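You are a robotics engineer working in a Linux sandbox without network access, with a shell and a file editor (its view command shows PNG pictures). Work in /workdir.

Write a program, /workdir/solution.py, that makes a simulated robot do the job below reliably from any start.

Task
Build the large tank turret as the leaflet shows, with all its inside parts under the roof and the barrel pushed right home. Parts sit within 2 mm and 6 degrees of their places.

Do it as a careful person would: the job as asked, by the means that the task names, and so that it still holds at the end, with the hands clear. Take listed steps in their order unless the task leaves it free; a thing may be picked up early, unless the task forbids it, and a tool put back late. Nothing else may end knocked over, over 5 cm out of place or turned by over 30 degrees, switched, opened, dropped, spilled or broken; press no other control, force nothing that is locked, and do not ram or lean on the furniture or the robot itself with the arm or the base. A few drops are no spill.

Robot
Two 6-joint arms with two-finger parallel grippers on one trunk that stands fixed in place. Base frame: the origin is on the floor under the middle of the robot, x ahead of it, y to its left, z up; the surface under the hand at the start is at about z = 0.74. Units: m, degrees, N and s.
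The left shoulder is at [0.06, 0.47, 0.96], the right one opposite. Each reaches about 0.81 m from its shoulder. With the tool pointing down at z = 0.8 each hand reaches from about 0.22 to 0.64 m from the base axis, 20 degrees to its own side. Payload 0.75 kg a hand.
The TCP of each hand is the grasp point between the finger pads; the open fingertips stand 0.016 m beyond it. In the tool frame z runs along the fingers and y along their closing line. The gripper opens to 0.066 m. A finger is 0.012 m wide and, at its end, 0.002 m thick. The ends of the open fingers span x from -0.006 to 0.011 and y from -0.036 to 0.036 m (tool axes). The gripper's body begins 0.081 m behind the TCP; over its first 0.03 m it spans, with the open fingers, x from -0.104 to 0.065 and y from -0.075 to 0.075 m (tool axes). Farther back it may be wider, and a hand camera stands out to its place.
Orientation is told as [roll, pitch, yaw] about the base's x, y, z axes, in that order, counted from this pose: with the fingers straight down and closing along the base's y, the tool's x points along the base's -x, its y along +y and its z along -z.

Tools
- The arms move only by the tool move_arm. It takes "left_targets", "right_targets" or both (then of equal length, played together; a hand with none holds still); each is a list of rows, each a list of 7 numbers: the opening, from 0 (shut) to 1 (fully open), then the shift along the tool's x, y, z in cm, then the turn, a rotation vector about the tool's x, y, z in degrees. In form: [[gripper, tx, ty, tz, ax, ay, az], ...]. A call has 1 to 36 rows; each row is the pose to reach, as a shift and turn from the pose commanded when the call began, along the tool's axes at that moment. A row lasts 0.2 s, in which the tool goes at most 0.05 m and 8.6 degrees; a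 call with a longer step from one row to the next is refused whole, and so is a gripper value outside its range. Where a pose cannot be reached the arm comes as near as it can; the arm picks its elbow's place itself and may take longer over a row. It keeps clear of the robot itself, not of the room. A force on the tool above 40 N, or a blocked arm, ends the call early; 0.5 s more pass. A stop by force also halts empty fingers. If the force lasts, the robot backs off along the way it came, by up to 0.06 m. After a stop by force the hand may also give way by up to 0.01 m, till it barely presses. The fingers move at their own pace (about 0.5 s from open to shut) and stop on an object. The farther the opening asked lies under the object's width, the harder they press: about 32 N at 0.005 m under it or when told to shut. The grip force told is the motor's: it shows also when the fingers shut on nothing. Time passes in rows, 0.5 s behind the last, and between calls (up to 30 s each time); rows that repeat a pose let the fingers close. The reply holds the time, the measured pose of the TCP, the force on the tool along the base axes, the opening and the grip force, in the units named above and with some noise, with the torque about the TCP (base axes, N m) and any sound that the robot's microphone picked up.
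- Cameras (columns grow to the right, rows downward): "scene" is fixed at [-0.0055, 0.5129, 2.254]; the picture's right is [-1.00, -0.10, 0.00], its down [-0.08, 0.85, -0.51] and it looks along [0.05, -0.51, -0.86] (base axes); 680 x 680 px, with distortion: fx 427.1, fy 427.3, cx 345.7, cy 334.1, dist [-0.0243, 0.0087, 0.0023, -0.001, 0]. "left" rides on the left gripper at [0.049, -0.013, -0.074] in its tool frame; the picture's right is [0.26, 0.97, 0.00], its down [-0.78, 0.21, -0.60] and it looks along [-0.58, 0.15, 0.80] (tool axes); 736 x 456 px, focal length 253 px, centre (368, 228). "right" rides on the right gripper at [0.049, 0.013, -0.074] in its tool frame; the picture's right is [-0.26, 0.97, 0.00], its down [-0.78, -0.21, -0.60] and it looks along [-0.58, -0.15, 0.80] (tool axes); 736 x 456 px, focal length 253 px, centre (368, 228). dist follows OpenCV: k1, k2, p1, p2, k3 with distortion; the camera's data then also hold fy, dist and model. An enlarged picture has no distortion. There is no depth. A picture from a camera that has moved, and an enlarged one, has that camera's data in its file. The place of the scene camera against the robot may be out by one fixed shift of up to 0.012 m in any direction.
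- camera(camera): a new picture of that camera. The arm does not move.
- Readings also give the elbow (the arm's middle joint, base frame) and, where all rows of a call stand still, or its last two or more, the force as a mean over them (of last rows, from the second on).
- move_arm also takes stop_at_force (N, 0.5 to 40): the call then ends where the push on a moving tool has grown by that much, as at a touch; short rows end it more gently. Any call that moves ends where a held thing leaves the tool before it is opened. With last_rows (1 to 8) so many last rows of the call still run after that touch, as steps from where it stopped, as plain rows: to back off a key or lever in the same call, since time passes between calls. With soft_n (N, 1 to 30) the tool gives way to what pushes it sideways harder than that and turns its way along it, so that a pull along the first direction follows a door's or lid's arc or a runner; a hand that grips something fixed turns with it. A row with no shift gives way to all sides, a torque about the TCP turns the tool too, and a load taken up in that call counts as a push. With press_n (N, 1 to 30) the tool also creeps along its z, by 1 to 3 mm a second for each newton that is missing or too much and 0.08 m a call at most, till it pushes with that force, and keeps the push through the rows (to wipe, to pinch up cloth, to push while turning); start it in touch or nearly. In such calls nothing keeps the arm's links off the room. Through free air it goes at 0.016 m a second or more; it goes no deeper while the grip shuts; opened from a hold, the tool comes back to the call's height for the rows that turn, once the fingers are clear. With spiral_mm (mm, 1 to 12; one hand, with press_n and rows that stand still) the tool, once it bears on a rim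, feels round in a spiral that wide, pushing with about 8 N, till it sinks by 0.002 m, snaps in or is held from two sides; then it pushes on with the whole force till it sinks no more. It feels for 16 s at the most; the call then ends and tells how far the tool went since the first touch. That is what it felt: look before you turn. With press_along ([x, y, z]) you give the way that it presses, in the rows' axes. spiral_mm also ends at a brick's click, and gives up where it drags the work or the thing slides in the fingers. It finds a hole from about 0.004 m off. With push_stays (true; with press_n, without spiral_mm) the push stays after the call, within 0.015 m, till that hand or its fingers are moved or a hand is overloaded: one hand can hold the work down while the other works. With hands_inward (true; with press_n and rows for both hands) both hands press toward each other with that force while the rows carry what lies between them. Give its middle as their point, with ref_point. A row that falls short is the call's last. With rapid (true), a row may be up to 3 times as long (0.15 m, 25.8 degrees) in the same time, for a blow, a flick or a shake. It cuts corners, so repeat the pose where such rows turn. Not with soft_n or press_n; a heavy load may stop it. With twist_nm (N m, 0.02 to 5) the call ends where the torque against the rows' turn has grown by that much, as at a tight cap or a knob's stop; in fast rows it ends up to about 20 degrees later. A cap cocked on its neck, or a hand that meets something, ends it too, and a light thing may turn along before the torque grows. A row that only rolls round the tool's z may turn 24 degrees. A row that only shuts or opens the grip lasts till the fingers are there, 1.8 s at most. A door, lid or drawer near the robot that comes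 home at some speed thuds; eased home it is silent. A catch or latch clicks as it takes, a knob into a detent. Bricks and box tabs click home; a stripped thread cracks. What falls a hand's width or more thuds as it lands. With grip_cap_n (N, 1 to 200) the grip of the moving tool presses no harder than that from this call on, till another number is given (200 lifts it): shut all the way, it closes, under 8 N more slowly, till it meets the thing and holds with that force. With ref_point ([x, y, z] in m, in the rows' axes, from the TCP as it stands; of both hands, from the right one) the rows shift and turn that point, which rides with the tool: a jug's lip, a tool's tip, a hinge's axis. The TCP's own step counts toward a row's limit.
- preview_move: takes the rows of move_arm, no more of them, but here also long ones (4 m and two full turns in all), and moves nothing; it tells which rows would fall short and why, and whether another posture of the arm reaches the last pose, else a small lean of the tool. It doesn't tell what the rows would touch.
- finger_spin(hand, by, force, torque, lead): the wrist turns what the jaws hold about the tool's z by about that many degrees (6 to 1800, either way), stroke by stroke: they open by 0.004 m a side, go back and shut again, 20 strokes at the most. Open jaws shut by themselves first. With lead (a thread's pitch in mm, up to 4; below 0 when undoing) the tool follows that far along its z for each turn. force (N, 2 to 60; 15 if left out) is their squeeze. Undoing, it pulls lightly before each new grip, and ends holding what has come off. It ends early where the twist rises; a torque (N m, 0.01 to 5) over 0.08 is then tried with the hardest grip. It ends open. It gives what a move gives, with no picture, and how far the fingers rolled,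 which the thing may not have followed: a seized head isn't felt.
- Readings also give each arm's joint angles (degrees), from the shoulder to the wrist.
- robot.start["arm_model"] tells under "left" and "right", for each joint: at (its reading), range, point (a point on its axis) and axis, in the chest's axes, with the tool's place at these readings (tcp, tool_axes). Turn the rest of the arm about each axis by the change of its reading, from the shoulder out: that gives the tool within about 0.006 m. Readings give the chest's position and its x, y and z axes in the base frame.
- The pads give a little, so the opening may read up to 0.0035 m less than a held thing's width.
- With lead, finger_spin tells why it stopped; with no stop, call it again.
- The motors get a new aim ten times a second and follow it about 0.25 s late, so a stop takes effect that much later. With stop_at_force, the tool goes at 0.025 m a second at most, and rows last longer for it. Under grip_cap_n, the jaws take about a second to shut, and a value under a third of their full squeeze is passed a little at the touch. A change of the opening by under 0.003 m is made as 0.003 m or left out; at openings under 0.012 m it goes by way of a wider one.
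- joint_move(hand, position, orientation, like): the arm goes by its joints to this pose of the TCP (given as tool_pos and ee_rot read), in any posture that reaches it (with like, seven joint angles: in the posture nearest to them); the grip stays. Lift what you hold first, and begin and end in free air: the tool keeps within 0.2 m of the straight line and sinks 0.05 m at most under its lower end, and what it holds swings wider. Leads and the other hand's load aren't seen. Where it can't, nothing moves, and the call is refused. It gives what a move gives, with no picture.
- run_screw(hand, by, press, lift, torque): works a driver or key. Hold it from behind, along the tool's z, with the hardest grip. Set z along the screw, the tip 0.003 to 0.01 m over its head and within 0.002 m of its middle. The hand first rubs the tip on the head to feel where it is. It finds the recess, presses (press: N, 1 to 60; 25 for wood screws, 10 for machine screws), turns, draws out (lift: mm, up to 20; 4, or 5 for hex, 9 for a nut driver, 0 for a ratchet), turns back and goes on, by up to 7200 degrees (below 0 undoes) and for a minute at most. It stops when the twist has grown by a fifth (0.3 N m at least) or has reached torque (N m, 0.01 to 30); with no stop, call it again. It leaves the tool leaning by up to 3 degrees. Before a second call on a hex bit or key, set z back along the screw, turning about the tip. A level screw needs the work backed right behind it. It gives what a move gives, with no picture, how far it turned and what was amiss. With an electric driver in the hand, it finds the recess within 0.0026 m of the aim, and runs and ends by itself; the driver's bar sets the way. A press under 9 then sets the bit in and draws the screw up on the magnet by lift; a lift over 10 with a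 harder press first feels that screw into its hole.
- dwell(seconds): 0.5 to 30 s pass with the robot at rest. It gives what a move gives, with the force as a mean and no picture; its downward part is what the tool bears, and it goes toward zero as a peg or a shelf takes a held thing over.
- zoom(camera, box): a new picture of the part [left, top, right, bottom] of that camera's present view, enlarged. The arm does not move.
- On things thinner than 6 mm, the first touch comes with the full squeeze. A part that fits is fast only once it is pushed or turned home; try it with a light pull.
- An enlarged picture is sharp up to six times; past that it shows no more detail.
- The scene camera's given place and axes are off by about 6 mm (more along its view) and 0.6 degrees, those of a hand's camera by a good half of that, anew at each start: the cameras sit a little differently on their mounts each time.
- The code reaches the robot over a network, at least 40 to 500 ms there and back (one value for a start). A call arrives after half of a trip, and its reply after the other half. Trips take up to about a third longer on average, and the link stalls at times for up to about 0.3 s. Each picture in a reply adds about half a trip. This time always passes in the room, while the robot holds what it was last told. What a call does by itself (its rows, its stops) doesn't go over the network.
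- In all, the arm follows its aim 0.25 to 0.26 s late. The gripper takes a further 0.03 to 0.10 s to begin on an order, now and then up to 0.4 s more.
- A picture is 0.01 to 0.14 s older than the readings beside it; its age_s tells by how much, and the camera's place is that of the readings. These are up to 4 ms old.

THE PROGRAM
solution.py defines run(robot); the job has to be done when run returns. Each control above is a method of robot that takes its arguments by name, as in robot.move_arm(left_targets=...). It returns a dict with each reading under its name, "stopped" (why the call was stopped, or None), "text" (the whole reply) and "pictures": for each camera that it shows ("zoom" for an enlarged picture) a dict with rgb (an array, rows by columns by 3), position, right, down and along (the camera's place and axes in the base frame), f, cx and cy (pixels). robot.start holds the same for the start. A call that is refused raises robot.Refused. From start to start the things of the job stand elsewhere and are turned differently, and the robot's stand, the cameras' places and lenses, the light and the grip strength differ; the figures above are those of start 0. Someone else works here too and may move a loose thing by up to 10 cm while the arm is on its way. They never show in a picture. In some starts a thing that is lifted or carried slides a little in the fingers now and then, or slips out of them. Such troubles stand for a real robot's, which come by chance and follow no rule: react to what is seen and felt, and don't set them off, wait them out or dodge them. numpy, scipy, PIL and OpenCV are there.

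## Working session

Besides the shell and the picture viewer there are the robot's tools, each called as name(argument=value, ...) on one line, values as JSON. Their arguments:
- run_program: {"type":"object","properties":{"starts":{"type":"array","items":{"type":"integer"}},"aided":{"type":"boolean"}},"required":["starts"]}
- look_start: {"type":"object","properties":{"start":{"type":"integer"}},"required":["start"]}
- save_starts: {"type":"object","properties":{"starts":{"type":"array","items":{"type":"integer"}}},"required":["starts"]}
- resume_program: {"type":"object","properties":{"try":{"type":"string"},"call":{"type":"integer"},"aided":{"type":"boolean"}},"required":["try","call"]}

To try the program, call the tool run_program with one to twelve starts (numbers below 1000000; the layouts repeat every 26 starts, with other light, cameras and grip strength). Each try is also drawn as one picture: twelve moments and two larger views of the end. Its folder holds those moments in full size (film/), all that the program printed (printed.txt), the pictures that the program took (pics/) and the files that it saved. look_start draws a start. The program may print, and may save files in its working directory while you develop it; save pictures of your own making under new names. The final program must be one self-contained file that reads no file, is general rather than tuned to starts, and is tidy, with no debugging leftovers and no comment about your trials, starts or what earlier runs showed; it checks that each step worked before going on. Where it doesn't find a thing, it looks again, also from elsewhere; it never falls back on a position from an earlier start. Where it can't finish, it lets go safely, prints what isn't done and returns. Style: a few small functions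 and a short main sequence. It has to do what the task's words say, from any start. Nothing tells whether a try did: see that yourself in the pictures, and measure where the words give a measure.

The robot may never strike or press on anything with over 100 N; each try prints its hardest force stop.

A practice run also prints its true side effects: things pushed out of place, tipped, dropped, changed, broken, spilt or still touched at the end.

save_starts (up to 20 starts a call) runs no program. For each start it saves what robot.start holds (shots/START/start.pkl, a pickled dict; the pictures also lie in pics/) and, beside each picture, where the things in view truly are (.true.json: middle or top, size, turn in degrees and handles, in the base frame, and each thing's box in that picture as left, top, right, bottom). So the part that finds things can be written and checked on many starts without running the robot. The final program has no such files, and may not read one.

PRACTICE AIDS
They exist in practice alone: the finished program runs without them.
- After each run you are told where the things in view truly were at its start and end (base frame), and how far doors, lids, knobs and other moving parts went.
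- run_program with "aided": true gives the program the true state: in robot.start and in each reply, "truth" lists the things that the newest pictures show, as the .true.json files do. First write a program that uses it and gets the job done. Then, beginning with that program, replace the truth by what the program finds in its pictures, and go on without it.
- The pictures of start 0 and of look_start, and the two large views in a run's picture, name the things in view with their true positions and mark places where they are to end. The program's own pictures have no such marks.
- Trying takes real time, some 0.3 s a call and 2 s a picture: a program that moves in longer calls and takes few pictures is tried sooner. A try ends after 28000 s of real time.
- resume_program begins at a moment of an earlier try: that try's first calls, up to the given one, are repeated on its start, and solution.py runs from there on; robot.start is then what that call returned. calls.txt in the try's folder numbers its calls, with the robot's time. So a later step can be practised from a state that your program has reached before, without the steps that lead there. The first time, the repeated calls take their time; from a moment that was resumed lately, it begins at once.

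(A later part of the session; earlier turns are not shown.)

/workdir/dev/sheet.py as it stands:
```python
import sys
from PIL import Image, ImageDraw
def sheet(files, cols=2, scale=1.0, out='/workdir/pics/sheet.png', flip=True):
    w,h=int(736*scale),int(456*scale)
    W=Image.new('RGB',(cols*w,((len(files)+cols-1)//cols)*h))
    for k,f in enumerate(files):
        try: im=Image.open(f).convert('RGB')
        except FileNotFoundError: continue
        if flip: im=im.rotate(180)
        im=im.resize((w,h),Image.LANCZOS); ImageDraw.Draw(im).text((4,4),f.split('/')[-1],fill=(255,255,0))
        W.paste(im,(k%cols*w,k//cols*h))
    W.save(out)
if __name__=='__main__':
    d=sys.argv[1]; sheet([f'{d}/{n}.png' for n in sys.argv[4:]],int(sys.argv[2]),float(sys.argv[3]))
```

View /workdir/pics/sheet.png

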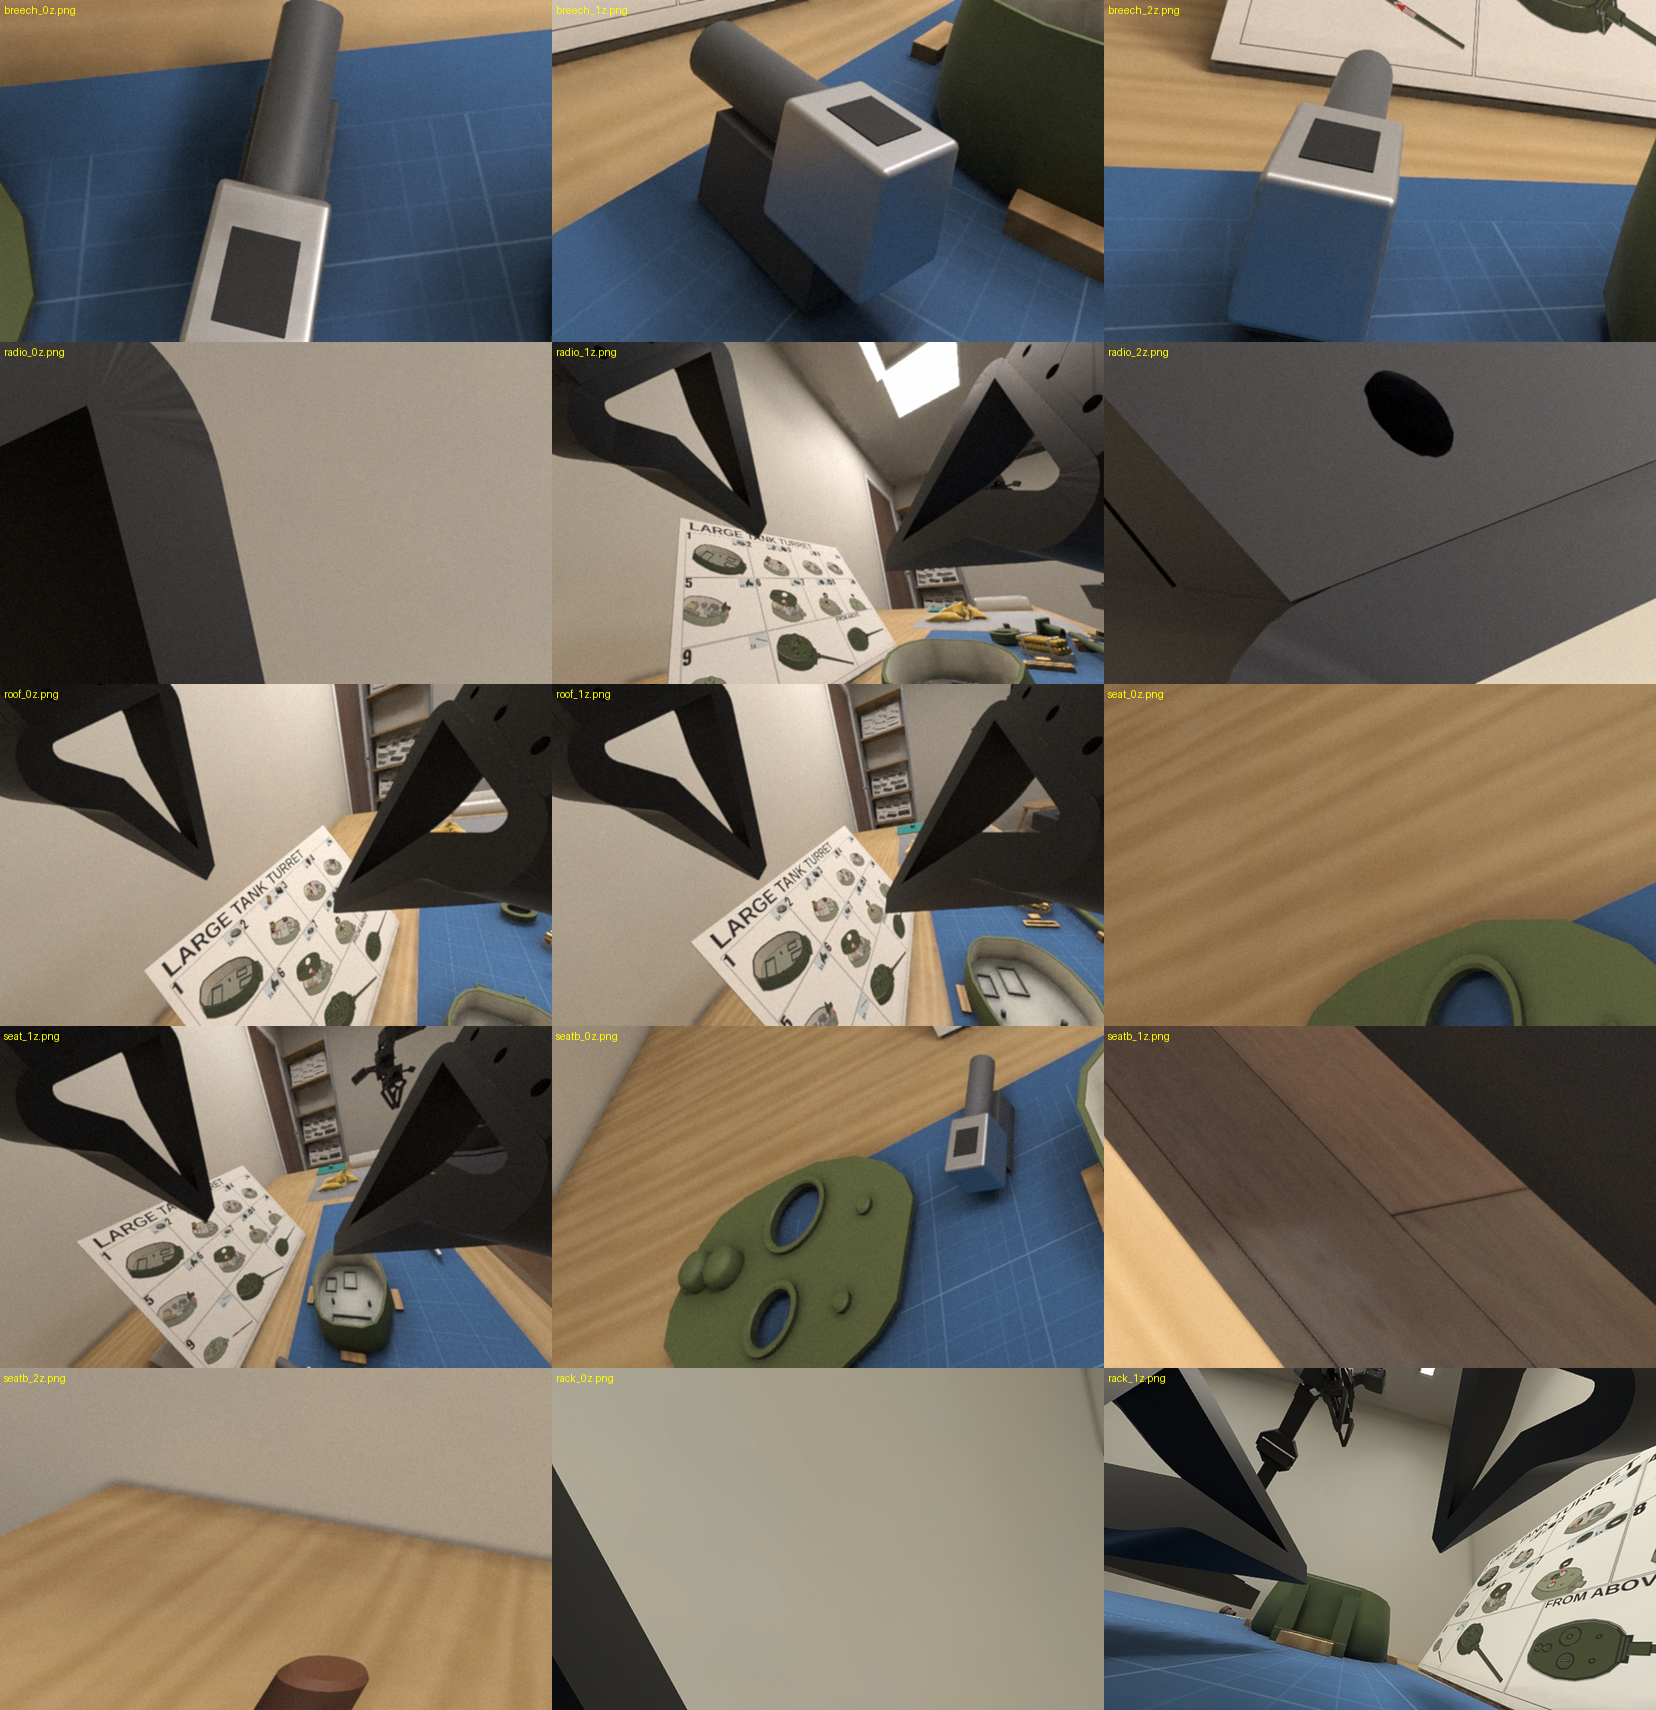

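```bash
cd /workdir; cat > dev/base.py <<'EOF'
import json, pickle
import numpy as np
from PIL import Image
from scipy.spatial.transform import Rotation as Rot
R0 = np.diag([-1., 1, -1])
def rpy(r, p, y): return Rot.from_euler('xyz', [r, p, y], degrees=True).as_matrix() @ R0
def torpy(R): return Rot.from_matrix(R @ R0).as_euler('xyz', degrees=True)
def rot(ax, deg):
    v = np.zeros(3); v['xyz'.index(ax)] = deg
    return Rot.from_rotvec(v, degrees=True).as_matrix()
def ik(side, p, R):
    sg = 1 if side == 'left' else -1
    w = np.array(p) - 0.2 * R[:, 2] - [0.06, 0.47 * sg, 0.96]
    az = np.degrees(np.arctan2(w[1], w[0])); r = np.hypot(w[0], w[1]); d = np.linalg.norm(w)
    a, b = np.hypot(.3, .06), .3
    if d >= a + b: return None
    el = np.degrees(np.arccos((d * d - a * a - b * b) / (2 * a * b)))
    up = np.degrees(np.arctan2(r, w[2]) - np.arctan2(b * np.sin(np.radians(el)), a + b * np.cos(np.radians(el))))
    q2, q4 = up - 11.31, el + 11.31
    F = rot('z', az) @ rot('y', q2 + q4)
    q5, q6, q7 = Rot.from_matrix(F.T @ R).as_euler('ZYZ', degrees=True)
    return np.array([-sg * az, q2, q4, -sg * q5, q6, -sg * q7])
def fk(side, q):
    sg = 1 if side == 'left' else -1
    A = rot('z', -sg * q[0]) @ rot('y', q[1]); F = A @ rot('y', q[2])
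    R = F @ rot('z', -sg * q[3]) @ rot('y', q[4]) @ rot('z', -sg * q[5])
    return np.array([0.06, 0.47 * sg, 0.96]) + A @ [.06, 0, .3] + F @ [0, 0, .3] + R @ [0, 0, .2], R
CAM = {'left': (np.array([0.049, -0.013, -0.074]), np.array([[0.256, 0.9667, 0], [-0.7757, 0.2054, -0.5967], [-0.5768, 0.1528, 0.8025]]).T),
       'right': (np.array([0.049, 0.013, -0.074]), np.array([[-0.256, 0.9667, 0], [-0.7757, -0.2054, -0.5967], [-0.5768, -0.1528, 0.8025]]).T)}
def tool(az, tilt, spin=0):
    return rot('z', az) @ rot('y', -tilt) @ R0 @ rot('z', spin)
def ok(side, p, R):
    q = ik(side, p, R)
    return q is not None and q[1] < 67 and q[2] > 24 and q[2] < 160 and abs(q[3]) < 110 and 18 < q[4] < 120 and abs(q[5]) < 165
class Arm:
    def __init__(s, robot, side):
        s.robot, s.side = robot, side
        s.last = robot.start; s.g = 1.0; s.sync()
    def sync(s): s.p, s.R = s.pos(), s.rot()
    def pos(s): return np.array(s.last[s.side + '_tool_pos'])
    def rot(s): return rpy(*s.last[s.side + '_ee_rot'])
    def play(s, poses, g=None, hold=1, quiet=False, **kw):
        s.g = s.g if g is None else g
        rows = [[s.g, *(100 * s.R.T @ (p - s.p)), *Rot.from_matrix(s.R.T @ R).as_rotvec(degrees=True)] for p, R in poses]
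        rows += [rows[-1]] * hold
        s.last = s.robot.move_arm(**{s.side + '_targets': [[float(x) for x in r] for r in rows]}, **kw)
        s.p, s.R = poses[-1]
        head = s.last['text'].split('time_s')[0]
        if not quiet: print(s.side, 'cmd', s.p.round(4), torpy(s.R).round(1), 'err', (1000*(s.pos()-s.p)).round(1), Rot.from_matrix(s.rot()@s.R.T).as_rotvec(degrees=True).round(1), s.last[s.side+'_wrist_force'], s.last[s.side+'_joint angles'], head)
        if s.last['stopped']: s.sync()
        return s.last
    def go(s, p=None, R=None, step=0.04, turn=8.0, **kw):
        p = s.p if p is None else np.array(p, float); R = s.R if R is None else R
        w = Rot.from_matrix(s.R.T @ R).as_rotvec(degrees=True)
        n = max(1, int(np.ceil(max(np.linalg.norm(p - s.p) / step, np.linalg.norm(w) / turn))))
        return s.play([(s.p + (p - s.p) * k / n, s.R @ Rot.from_rotvec(w * k / n, degrees=True).as_matrix()) for k in range(1, n + 1)], **kw)
    def swing(s, p, R, zmin=0.88, **kw):
        a, b = ik(s.side, s.p, s.R), ik(s.side, p, R)
        T = np.linspace(0, 1, 121); P = [fk(s.side, a + (b - a) * t) for t in T]
        z0, z1 = s.p[2], p[2]
        for t, (pp, _) in zip(T, P): pp[2] = max(pp[2], min(zmin, z0 + t * .5, z1 + (1 - t) * .5))
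        out, cur = [], (s.p, s.R)
        for k in range(1, len(P)):
            if np.linalg.norm(P[k][0] - cur[0]) > .045 or Rot.from_matrix(cur[1].T @ P[k][1]).magnitude() > np.radians(8):
                cur = P[k - 1]; out.append(cur)
        out.append((np.array(p, float), R))
        while len(out) > 20:
            s.play(out[:20], hold=0); out = out[20:]
        return s.play(out, **kw)
def shot(robot, cam, name, box=None):
    r = robot.zoom(camera=cam, box=box) if box else robot.camera(camera=cam)
    p = r['pictures']['zoom' if box else cam]
    Image.fromarray(p['rgb']).save(name + '.png')
    pickle.dump(({k: v for k, v in p.items() if k != 'rgb'}, r.get('truth')), open(name + '.pkl', 'wb'))
    return p
def zoom_at(robot, cam, c, P, size, name):
    q = np.array([c['right'], c['down'], c['along']]) @ (np.array(P) - c['position'])
    u, v = c['cx'] + c['f'] * q[0] / q[2], c['cy'] + c['f'] * q[1] / q[2]
    h = min(227, max(38, size * c['f'] / q[2] / 2)); w = h * 736 / 456
    u = min(max(u, w), 736 - w); v = min(max(v, h), 456 - h)
    return shot(robot, cam, name, [int(u - w), int(v - h), int(u + w), int(v + h)])
def viewer(robot, A):
    def view(side, name, P, size, az, tilt, dist, extra=(), spin=0):
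        for t in np.arange(tilt, -30, -5):
            R = tool(az, t, spin); P = np.array(P)
            p = P - dist * R[:, 2] - 0.012 * R[:, 0]
            if ok(side, p, R): break
        else:
            print('skip', name); return
        print(name, 'tilt', t)
        a = A[side]
        a.swing(p, R, hold=3)
        if np.linalg.norm(a.pos() - a.p) > .02: raise SystemExit
        c = shot(robot, side, name)
        pickle.dump({k: v for k, v in a.last.items() if k != 'pictures'}, open(name + '_r.pkl', 'wb'))
        zoom_at(robot, side, c, P, size, name + 'z')
        for k, (Q, sz) in enumerate(extra): zoom_at(robot, side, c, Q, sz, name + 'z%d' % k)
    return view
EOF
cat dev/base.py > solution.py; cat >> solution.py <<'EOF'
def run(robot):
    A = {'left': Arm(robot,'left'), 'right': Arm(robot,'right')}
    home = {'left':[0.35,0.4,1.02],'right':[0.35,-0.4,1.02]}
    for s in A: A[s].swing(home[s], rpy(0,0,0))
    view = viewer(robot, A)
    for n,P,sz in [('radio',(0.383,0.256,0.761),.06),('roof',(0.534,0.398,0.76),.16),('seat',(0.358,0.422,0.761),.06)]:
        for k,(az,t) in enumerate([(-20,0),(-80,45),(30,45)]):
            view('left',f'{n}_{k}',P,sz,az,t,.10 if n!='roof' else .13)
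    for k,(az,t) in enumerate([(-20,0),(-120,40),(80,40)]):
        view('left',f'seatb_{k}',(0.263,0.337,0.75),.06,az,t,.10)
    A['left'].swing(home['left'], rpy(0,0,0))
    for n,P,sz in [('rack',(0.382,-0.132,0.763),.08),('cupola',(0.424,-0.209,0.759),.07),('mantlet',(0.339,-0.278,0.763),.07),('wide',(0.407,-0.328,0.758),.07),('small',(0.276,-0.274,0.754),.06),('barrel',(0.323,-0.113,0.764),.17)]:
        for k,(az,t) in enumerate([(30,0),(110,45),(-30,45)]):
            view('right',f'{n}_{k}',P,sz,az,t,.10 if n!='barrel' else .14)
EOF
```

```text
(no output)
```

run_program(starts=[10])

```text
start 10: the program ran to its end; ended at 193 s after 103 calls; force stops 0; side effects: none; picture: runs/007_start10/film.png
truly, at the start (base frame, m): model breech middle [0.55, 0.249, 0.766], turned -17.0 degrees; model radio middle [0.383, 0.256, 0.761], turned 171.0 degrees; stowage rack middle [0.382, -0.132, 0.763], turned 47.0 degrees; round turret seat middle [0.358, 0.422, 0.761], turned -107.0 degrees; round turret seat middle [0.263, 0.337, 0.75], turned -96.0 degrees; turret roof middle [0.534, 0.398, 0.76], turned -105.0 degrees; turret cupola middle [0.424, -0.209, 0.759], turned 96.0 degrees; wide cupola hatch middle [0.407, -0.328, 0.758], turned -8.0 degrees; small roof hatch middle [0.276, -0.274, 0.754], turned -155.0 degrees; turret mantlet middle [0.339, -0.278, 0.763], turned 142.0 degrees; model barrel middle [0.323, -0.113, 0.764], turned -90.0 degrees; turret project board middle [0.435, 0.05, 0.752], turned -90.0 degrees; large turret shell middle [0.49, 0.099, 0.773], turned -90.0 degrees; turret leaflet middle [0.738, 0.061, 0.873], turned -96.0 degrees
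truly, at the end (base frame, m): model breech middle [0.55, 0.249, 0.766], turned -17.0 degrees; model radio middle [0.383, 0.256, 0.761], turned 171.0 degrees; stowage rack middle [0.382, -0.132, 0.763], turned 47.0 degrees; round turret seat middle [0.358, 0.422, 0.761], turned -107.0 degrees; round turret seat middle [0.263, 0.337, 0.75], turned -96.0 degrees; turret roof middle [0.534, 0.398, 0.76], turned -105.0 degrees; turret cupola middle [0.424, -0.209, 0.759], turned 96.0 degrees; wide cupola hatch middle [0.407, -0.328, 0.758], turned -8.0 degrees; small roof hatch middle [0.276, -0.274, 0.754], turned -155.0 degrees; turret mantlet middle [0.339, -0.278, 0.763], turned 142.0 degrees; model barrel middle [0.323, -0.113, 0.764], turned -90.0 degrees; turret project board middle [0.435, 0.05, 0.752], turned -90.0 degrees; large turret shell middle [0.49, 0.099, 0.773], turned -90.0 degrees
.2, 1.7] [34.6, 10.1, 0.0, 116.5, 0.3, 53.0, 4.3] 
mantlet_1 tilt 45
right cmd [ 0.3603 -0.3365  0.8422] [ -0. -45. 110.] err [2.7 2.4 3.6] [ 0.4 -0.4  0.2] [2.2, 0.4, 4.3] [0.4, 20.7, 0.0, 120.2, 46.9, 66.4, -140.2] 
mantlet_2 tilt 45
right cmd [ 0.2715 -0.3315  0.88  ] [-28.4   9.6  12.2] err [ 1.8  1.6 -1. ] [ 0.6  0.5 -0.2] [5.3, 4.5, -2.4] [46.7, 7.7, 0.0, 123.1, -17.9, 74.0, 40.9] 
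right cmd [ 0.2851 -0.2469  0.8422] [ -0. -45. -30.] err [2.3 2.8 4.5] [ 0.7 -0.5 -0.6] [0.2, 0.1, 2.8] [70.5, 16.0, 0.0, 128.5, -53.7, 59.8, 139.8] 
wide_0 tilt 0
right cmd [ 0.4174 -0.322   0.858 ] [ 0.  0. 30.] err [-3.7  2.3 -0.1] [ 0.3  0.6 -0.1] [-7.8, -3.1, 1.0] [22.7, 16.3, 0.0, 109.0, 0.6, 55.2, -7.5] 
wide_1 tilt 45
right cmd [ 0.4283 -0.3865  0.8372] [ -0. -45. 110.] err [-1.3  5.   0.7] [0.6 0.4 0.3] [-3.9, 0.8, 3.7] [-6.2, 30.8, 0.0, 103.6, 41.4, 74.9, -138.4] 
wide_2 tilt 45
right cmd [ 0.34   -0.3833  0.88  ] [-27.9  10.2  11.9] err [ 1.1  2.8 -2.1] [ 0.7  0.6 -0.4] [7.7, 4.6, -2.1] [32.2, 11.1, 0.0, 118.2, -22.9, 71.8, 29.3] 
right cmd [ 0.3531 -0.2969  0.8372] [ -0. -45. -30.] err [2.8 2.8 4. ] [ 0.8 -0.4 -0.1] [1.9, 0.9, 4.3] [54.7, 15.1, 0.0, 131.8, -65.1, 50.6, 136.6] 
small_0 tilt 0
right cmd [ 0.2864 -0.268   0.854 ] [ 0.  0. 30.] err [0.7 3.3 4.9] [ 0.8 -0.7 -0.1] [0.6, 2.4, 3.7] [42.0, 3.3, 0.0, 127.8, 0.1, 47.8, 12.0] 
small_1 tilt 45
right cmd [ 0.2973 -0.3325  0.8332] [ -0. -45. 110.] err [2.  4.5 3.4] [ 0.8 -0.4  0.3] [1.9, -0.1, 4.1] [1.5, 14.8, 0.0, 134.6, 51.2, 60.6, -147.3] 
small_2 tilt 45
right cmd [ 0.2102 -0.3327  0.88  ] [-29.5  13.9  13.2] err [-0.5 -1.   0.4] [ 0.5  0.2 -0.2] [-2.2, -5.0, 0.6] [54.9, 3.1, 0.0, 130.3, -13.1, 76.4, 44.5] 
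right cmd [ 0.2221 -0.2429  0.8332] [ -0. -45. -30.] err [2.7 2.8 4.1] [ 0.7 -0.3 -0.5] [0.9, 0.9, 3.2] [82.0, 16.2, 0.0, 131.2, -47.5, 62.8, 146.8] 
barrel_0 tilt 0
right cmd [ 0.3334 -0.107   0.904 ] [ 0.  0. 30.] err [-2.8 -1.9  0.7] [-0.3 -0.1 -0.2] [-7.0, -8.1, -1.0] [53.3, 23.1, 0.0, 88.1, -0.3, 69.1, 23.5] 
barrel_1 tilt 45
right cmd [ 0.354  -0.1981  0.8715] [ -0. -45. 110.] err [-0.2  3.3  4. ] [ 0.5 -0.4  0.4] [3.1, 0.9, 1.5] [22.5, 19.1, 0.0, 114.9, 55.7, 59.2, -123.9] 
barrel_2 tilt 45
right cmd [ 0.2608 -0.1359  0.88  ] [-25.9  -3.4  10.8] err [ 0.8 -2.5  1.4] [-0.1  0.2  0. ] [-3.3, -9.3, 0.3] [67.1, 26.4, 0.0, 91.8, -16.6, 82.7, 62.2] 
right cmd [ 0.2446 -0.0677  0.8715] [ -0. -45. -30.] err [ 1.8 -3.1  2. ] [-0.6 -0.1 -0.3] [-0.8, -9.2, 1.7] [82.3, 35.0, 0.0, 86.7, -41.4, 82.4, 127.2]
```

```bash
cd /workdir; cut -c1-200 runs/007_start10/printed.txt | head -30; python3 dev/sheet.py runs/007_start10 3 .75 radio_0z radio_1z radio_2z roof_0z roof_1z roof_2z seat_0z seat_1z seat_2z seatb_0z seatb_1z seatb_2z rack_0z rack_1z rack_2z; cp pics/sheet.png pics/sheet2.png;  python3 dev/sheet.py runs/007_start10 3 .75 {cupola,mantlet,wide,small,barrel}_{0,1,2}z
```

```text
left cmd [0.35 0.4  1.02] [0. 0. 0.] err [-0.2  0.  -0.3] [-0.7  0.4  0.3] [7.1, -2.7, 3.0] [13.0, -10.7, 0.0, 109.6, 0.8, 81.4, 13.1] 
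right cmd [ 0.35 -0.4   1.02] [0. 0. 0.] err [ 0.6  2.8 -0.8] [0.5 0.3 0.1] [7.4, 2.3, 2.9] [13.7, -10.5, 0.0, 109.5, 0.6, 81.2, 13.5] 
radio_0 tilt 0
left cmd [0.3943 0.2519 0.861 ] [  0.   0. -20.] err [-3.   1.5  1.5] [-0.3  0.3  0.2] [-7.1, 4.6, 1.5] [33.0, 17.4, 0.0, 106.2, 0.5, 56.6, 12.9] 
radio_1 tilt 45
left cmd [0.3722 0.3173 0.8402] [ -0. -45. -80.] err [ 3.  -3.5  4.6] [-0.6 -0.7 -0.1] [0.8, -1.3, 3.7] [3.1, 13.7, 0.0, 133.9, 71.4, 47.3, -135.5] 
radio_2 tilt 45
left cmd [0.3041 0.2889 0.88  ] [ 25.8 -16.5   4.5] err [-0.7  2.6  0.6] [-0.3  0.3 -0.1] [-5.6, 5.4, 0.8] [53.2, 8.9, 0.0, 121.3, -28.5, 67.5, 76.6] 
left cmd [0.3291 0.2249 0.8402] [  0. -45.  30.] err [1.7 1.  2.8] [-0.1 -0.   0.1] [-1.6, 2.8, 2.7] [64.7, 20.7, 0.0, 121.0, -55.4, 58.7, 133.8] 
roof_0 tilt 0
left cmd [0.5453 0.3939 0.89  ] [  0.   0. -20.] err [-3.1 -2.7 -2.7] [-0.6  0.5  0. ] [-11.2, 1.9, -1.3] [9.0, 31.3, 0.0, 77.8, 0.6, 71.4, -11.2] 
roof_1 tilt 45
left cmd [0.5195 0.4802 0.8604] [ -0. -45. -80.] err [ 0.7 -5.4  2.9] [-0.7 -0.3 -0.3] [2.6, 0.9, 4.1] [-18.5, 33.5, 0.0, 92.0, 48.2, 71.4, -122.1] 
roof_2 tilt 45
left cmd [0.4545 0.4179 0.88  ] [ 23.6 -26.2  10.3] err [-0.1 -1.4 -4.3] [-0.6  0.8  0.1] [8.6, -3.6, -3.0] [23.6, 14.5, 0.0, 115.7, -43.7, 51.9, 67.8] 
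left cmd [0.4617 0.3563 0.8604] [  0. -45.  30.] err [ 1.7 -1.4  3.8] [-0.9 -0.5  0.3] [2.1, -0.2, 3.7] [33.3, 15.8, 0.0, 123.3, -70.9, 41.5, 120.3] 
seat_0 tilt 0
left cmd [0.3693 0.4179 0.861 ] [  0.   0. -20.] err [ 2.3 -4.7  3.4] [-0.8 -0.5 -0.2] [2.3, -1.6, 2.7] [9.8, 4.4, 0.0, 125.0, 1.0, 50.0, -11.1] 
seat_1 tilt 45
left cmd [0.3472 0.4833 0.8402] [ -0. -45. -80.] err [ 3.3 -4.6  1.6] [-1.  -0.6 -0.4] [0.8, 0.2, 2.9] [-29.5, 16.2, 0.0, 130.6, 49.4, 63.3, -145.3] 
seat_2 tilt 45
left cmd [0.2506 0.4821 0.88  ] [31.1  7.8 -0.4] err [ 1.6 -3.2 -0.4] [-1.2  0.3 -0.1] [6.2, -1.7, -1.3] [22.9, -6.8, 0.0, 142.3, -26.9, 66.4, 35.8] 
left cmd [0.3041 0.3909 0.8402] [  0. -45.  30.] err [ 1.6 -3.6  3.5] [-1.  -0.7  0.2] [2.1, 0.0, 3.8] [51.1, 2.0, 0.0, 153.6, -75.5, 46.1, 147.2] 
seatb_0 tilt 0
left cmd [0.2743 0.3329 0.85  ] [  0.   0. -20.] err [ 1.7 -2.   3. ] [-0.7 -0.9 -0. ] [0.5, -1.5, 3.6] [32.7, -3.8, 0.0, 138.4, 0.2, 44.3, 12.5] 
seatb_1 tilt 40
left cmd [0.2905 0.3847 0.8343] [   0.  -40. -120.] err [ 0.7 -3.6  2.4] [-0.9 -0.4 -0.1] [1.0, -1.2, 3.1] [-4.8, 13.6, 0.0, 132.5, 36.6, 64.7, -150.4] 
seatb_2 tilt 40
left cmd [0.2453 0.3501 0.88  ] [ -2.1  32.9 -22.5] err [-0.6 -0.6  0.6] [-1.  -0.2 -0. ] [-6.2, 4.1, 1.0] [27.9, 8.1, 0.0, 123.6, 5.8, 80.5, 3.2] 
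left cmd [0.2534 0.2828 0.8343] [  0. -40.  80.] err [ 1.7 -0.5  2.9] [-0.5 -0.3 -0.2] [-1.7, 3.8, 3.4] [61.2, 20.8, 0.0, 118.7, -24.8, 74.6, 155.2] 
```

View /workdir/pics/sheet2.png

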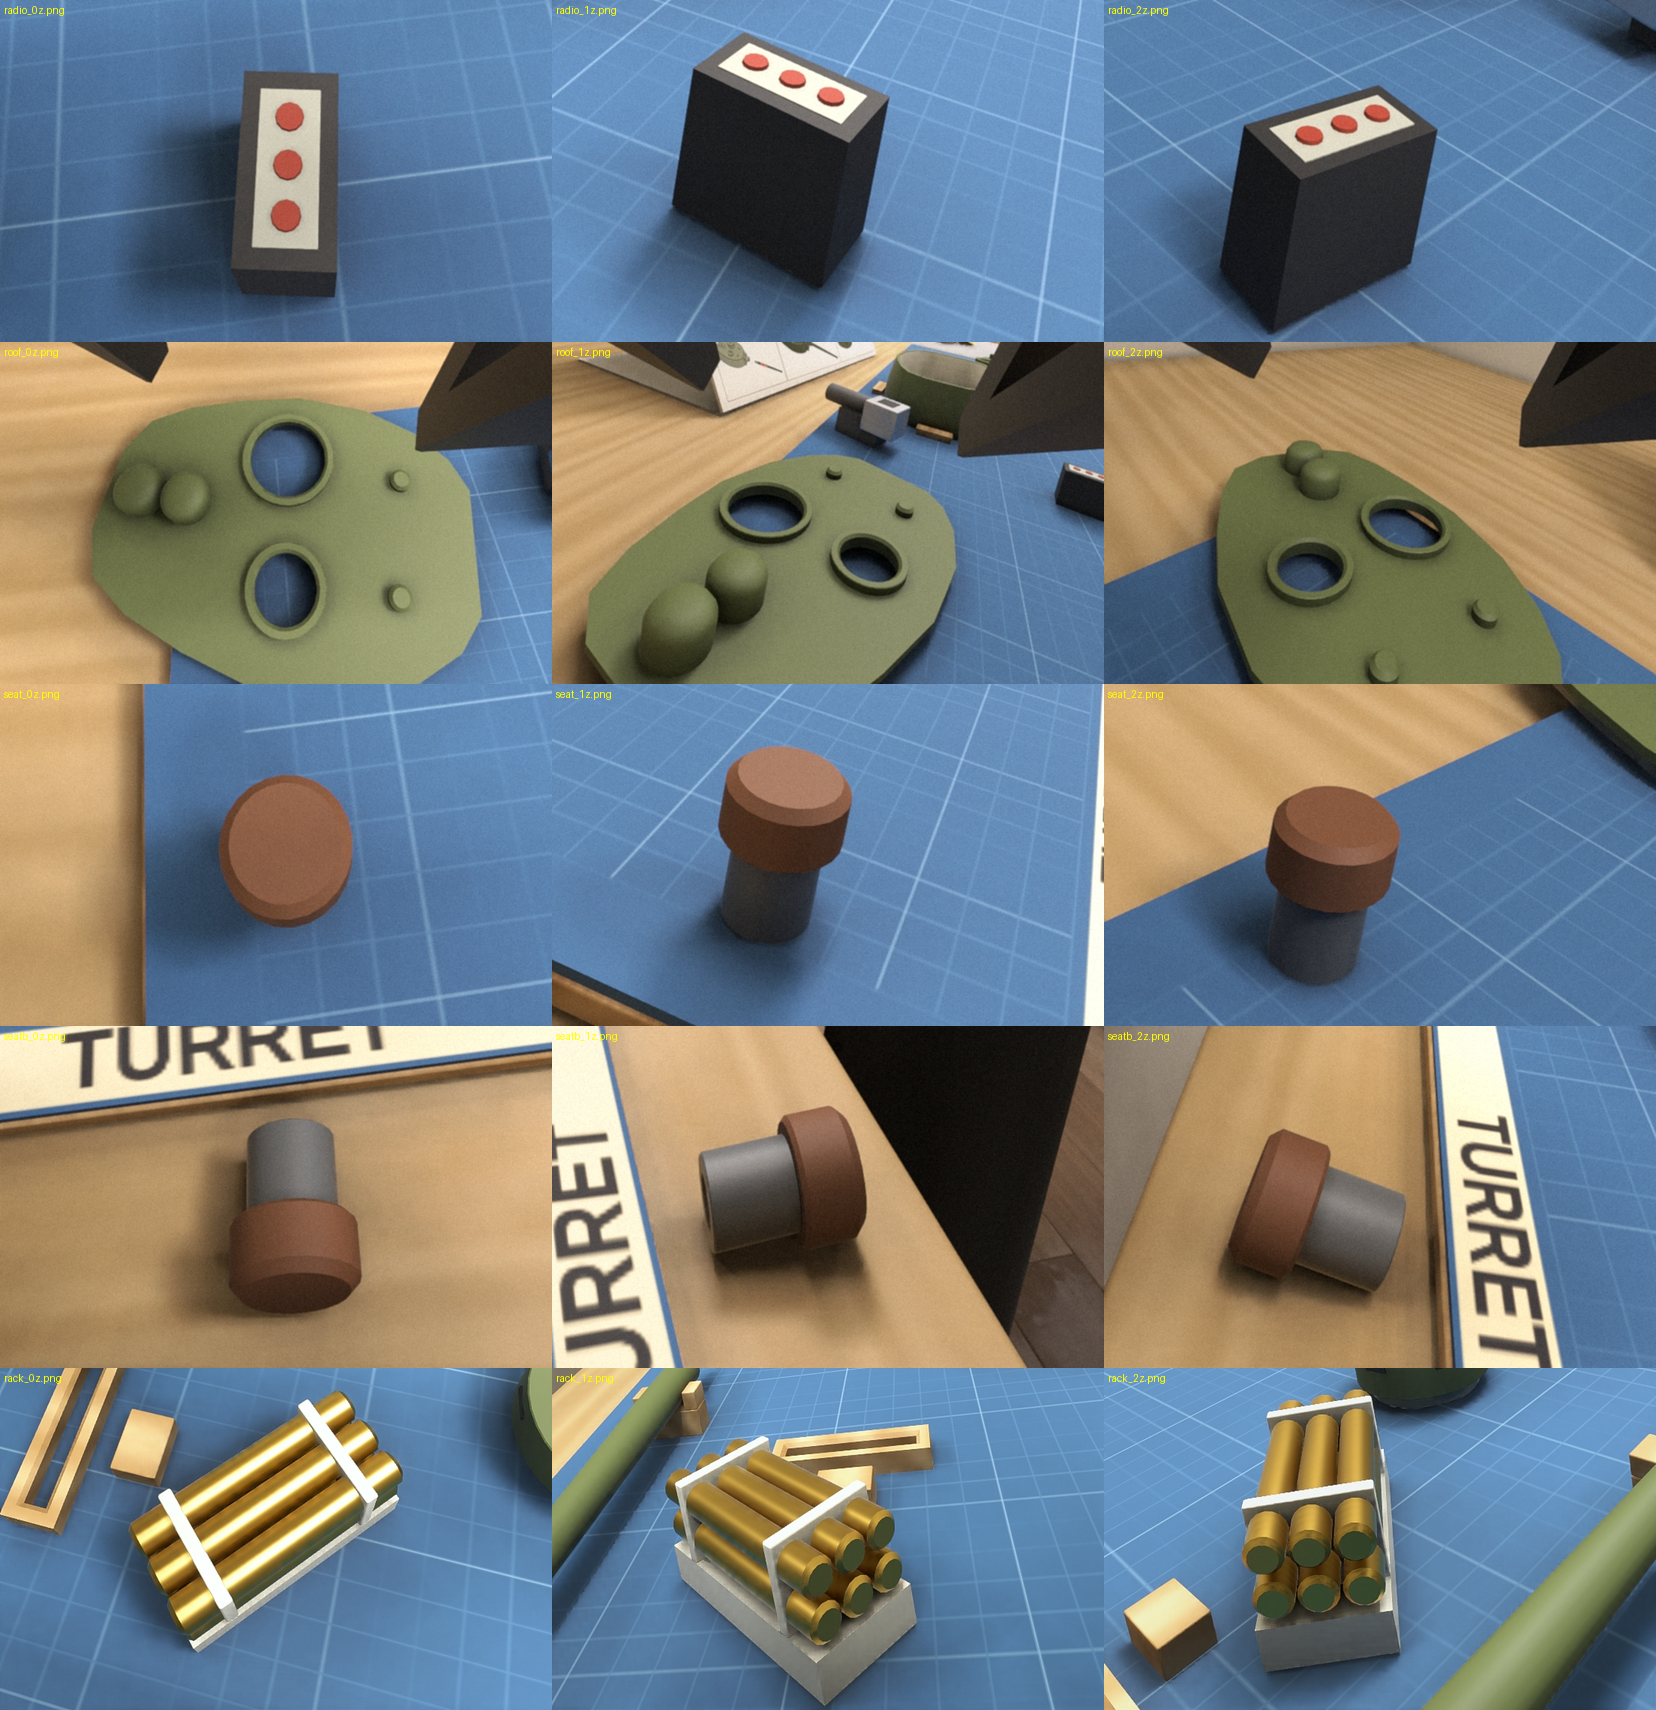

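View /workdir/pics/sheet.png

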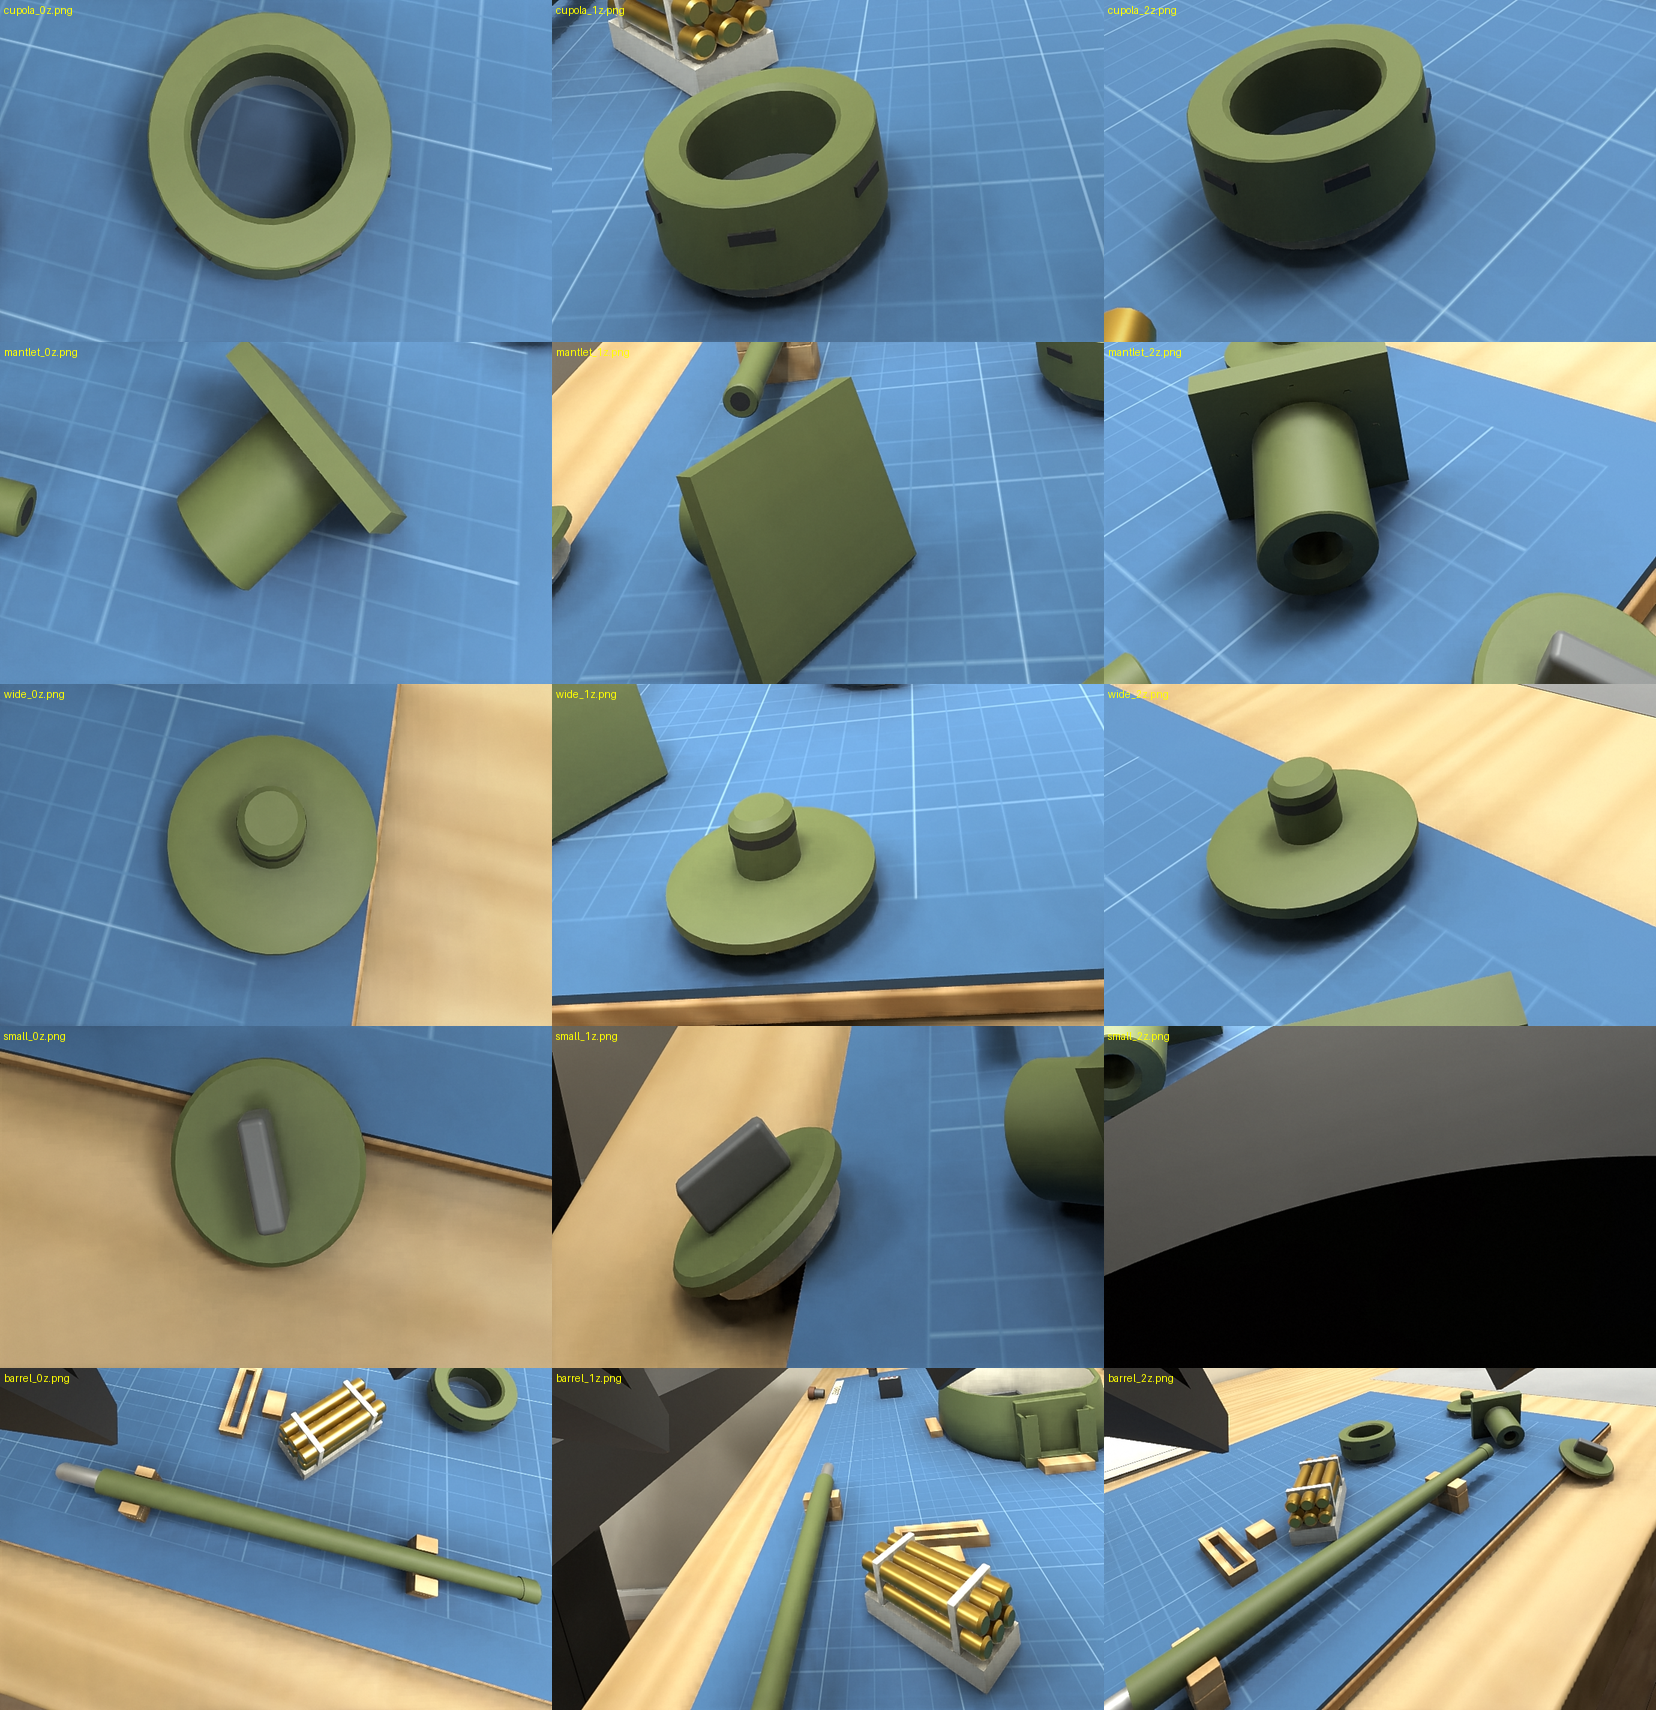

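```bash
cd /workdir; cat dev/base.py > solution.py; cat >> solution.py <<'EOF'
def tr(r):
    for t in r['truth']['things'] if isinstance(r['truth'],dict) else r['truth']:
        if 'shell' in t['name'] or 'board' in t['name']: print(t)
def run(robot):
    A = {'left': Arm(robot,'left'), 'right': Arm(robot,'right')}
    L, R = A['left'], A['right']
    R.swing([0.36,-0.13,0.98], tool(80,70))
    for k,(yaw,g) in enumerate([(0,1),(0,0.3),(-90,1),(-45,1)]):
        L.swing([0.37,0.05,0.93], tool(yaw,0), g=g, hold=4)
        c = shot(robot,'right',f'grip{k}')
        zoom_at(robot,'right',c,[0.37,0.05,0.96],.13,f'grip{k}z')
        shot(robot,'left',f'own{k}')
    R.swing([0.35,-0.3,1.0], tool(0,0))
    L.swing([0.49,0.19,0.86], tool(0,0), g=1, hold=2)
    shot(robot,'left','pre')
    L.go([0.49,0.19,0.792], step=.015, hold=2)
    shot(robot,'left','down')
    L.go(g=0, hold=5); print(L.last['text'])
    shot(robot,'left','shut')
    L.go([0.49,0.19,0.84], step=.005, hold=3); print(L.last['text'])
    shot(robot,'left','up'); tr(robot.camera(camera='scene'))
    L.go([0.49,0.19,0.795], step=.005, hold=3)
    L.go(g=.6, hold=4)
    L.go([0.49,0.19,0.88])
    tr(robot.camera(camera='scene'))
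EOF
```

```text
(no output)
```

run_program(starts=[10], aided=true)

```text
start 10: the program ran to its end; ended at 46 s after 31 calls; force stops 0; side effects: none; picture: runs/008_start10/film.png
truly, at the start (base frame, m): model breech middle [0.55, 0.249, 0.766], turned -17.0 degrees; model radio middle [0.383, 0.256, 0.761], turned 171.0 degrees; stowage rack middle [0.382, -0.132, 0.763], turned 47.0 degrees; round turret seat middle [0.358, 0.422, 0.761], turned -107.0 degrees; round turret seat middle [0.263, 0.337, 0.75], turned -96.0 degrees; turret roof middle [0.534, 0.398, 0.76], turned -105.0 degrees; turret cupola middle [0.424, -0.209, 0.759], turned 96.0 degrees; wide cupola hatch middle [0.407, -0.328, 0.758], turned -8.0 degrees; small roof hatch middle [0.276, -0.274, 0.754], turned -155.0 degrees; turret mantlet middle [0.339, -0.278, 0.763], turned 142.0 degrees; model barrel middle [0.323, -0.113, 0.764], turned -90.0 degrees; turret project board middle [0.435, 0.05, 0.752], turned -90.0 degrees; large turret shell middle [0.49, 0.099, 0.773], turned -90.0 degrees; turret leaflet middle [0.738, 0.061, 0.873], turned -96.0 degrees
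truly, at the end (base frame, m): model breech middle [0.549, 0.25, 0.766], turned -17.0 degrees; stowage rack middle [0.381, -0.132, 0.763], turned 47.0 degrees; round turret seat middle [0.356, 0.422, 0.761], turned -107.0 degrees; turret roof middle [0.532, 0.398, 0.76], turned -105.0 degrees; turret cupola middle [0.423, -0.209, 0.759], turned 96.0 degrees; wide cupola hatch middle [0.407, -0.328, 0.758], turned -8.0 degrees; small roof hatch middle [0.275, -0.274, 0.754], turned -155.0 degrees; turret mantlet middle [0.339, -0.278, 0.763], turned 142.0 degrees; model barrel middle [0.322, -0.114, 0.764], turned -90.0 degrees; large turret shell middle [0.488, 0.099, 0.773], turned -91.0 degrees; turret project board middle [0.434, 0.05, 0.752], turned -90.0 degrees; turret leaflet middle [0.738, 0.061, 0.873], turned -96.0 degrees; duster middle [0.531, -0.612, 0.756], its own corners [[0.473, -0.676, 0.741], [0.433, -0.604, 0.743], [0.617, -0.594, 0.741], [0.597, -0.681, 0.741]], 27% lying open
.8, 32.7]
left_elbow: [0.27, 0.3349, 1.1361]
right_tool_pos: [0.349, -0.2991, 0.9957]
right_ee_rot: [0.3, 0.7, 0.2]
right_wrist_force: [1.1, 1.1, -2.7]
right_mean force: [1.39, 0.46, -3.17]
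right_ft_torque: [0.04, 0.02, 0.02]
right_opening: 0.0661
right_grasp_force: 0.0
right_joint angles: [30.3, -2.8, 0.0, 105.7, 0.6, 77.5, 29.9]
right_elbow: [0.099, -0.4472, 1.263]
left joints allow a turn about the tool's z of: [200.0, -140.0]
chest position: [-0.0002, -0.0, 0.9599]
chest axes: [[1.0, 0.0, 0.0001], [0.0, 1.0, 0.0], [-0.0001, 0.0, 1.0]]
left cmd [0.49 0.19 0.84] [0. 0. 0.] err [ -5.1   4.6 -17. ] [1.1 2.3 0.5] [0.0, 0.2, -7.6] [32.8, 41.1, 0.0, 73.5, 0.4, 68.0, 33.1] 
time_s: 38.1
left_tool_pos: [0.4849, 0.1946, 0.823]
left_ee_rot: [1.1, 2.3, 0.5]
left_wrist_force: [0.0, 0.2, -7.6]
left_mean force: [0.04, 0.04, -7.53]
left_ft_torque: [0.15, -0.11, 0.07]
left_opening: 0.0059
left_grasp_force: 28.3
left_joint angles: [32.8, 41.1, 0.0, 73.5, 0.4, 68.0, 33.1]
left_elbow: [0.2631, 0.3389, 1.1472]
right_tool_pos: [0.3493, -0.2988, 0.9967]
right_ee_rot: [0.4, 0.5, 0.2]
right_wrist_force: [1.6, -0.2, -2.7]
right_mean force: [1.3, 0.5, -2.16]
right_ft_torque: [0.03, 0.04, -0.01]
right_opening: 0.0661
right_grasp_force: 0.1
right_joint angles: [30.2, -2.8, 0.0, 105.6, 0.6, 77.5, 29.9]
right_elbow: [0.0991, -0.448, 1.2631]
left joints allow a turn about the tool's z of: [200.0, -140.0]
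chest position: [-0.0001, -0.0, 0.9599]
chest axes: [[1.0, 0.0, 0.0], [0.0, 1.0, 0.0], [0.0, 0.0, 1.0]]
{'name': 'large turret shell', 'centre': [0.48, 0.104, 0.796], 'size': [0.196, 0.134, 0.05], 'yaw': -91.0, 'tilt': 4, 'foot_top_z': [0.763, 0.828]}
{'name': 'turret project board', 'centre': [0.434, 0.05, 0.752], 'size': [0.8, 0.3, 0.025], 'yaw': -90.0, 'tilt': 0, 'foot_top_z': [0.74, 0.765]}
left cmd [0.49  0.19  0.795] [0. 0. 0.] err [2.5 0.1 3.9] [-0.3  0.1  0.4] [1.8, -0.2, 3.0] [32.8, 43.3, 0.0, 74.2, 0.3, 62.5, 33.0] 
left cmd [0.49  0.19  0.795] [0. 0. 0.] err [ 2.7 -0.8  2.7] [-0.6 -0.1  0.4] [3.8, -2.2, 0.8] [32.8, 43.3, 0.0, 74.5, 0.5, 61.8, 32.9] 
left cmd [0.49 0.19 0.88] [0. 0. 0.] err [ -3.5   2.3 -12.4] [0.4 1.4 0.2] [-0.5, -0.4, -5.5] [32.9, 37.3, 0.0, 71.2, 0.5, 73.0, 32.9] 
{'name': 'large turret shell', 'centre': [0.488, 0.099, 0.773], 'size': [0.196, 0.134, 0.05], 'yaw': -91.0, 'tilt': 0, 'foot_top_z': [0.748, 0.798]}
{'name': 'turret project board', 'centre': [0.434, 0.05, 0.752], 'size': [0.8, 0.3, 0.025], 'yaw': -90.0, 'tilt': 0, 'foot_top_z': [0.74, 0.765]}
```

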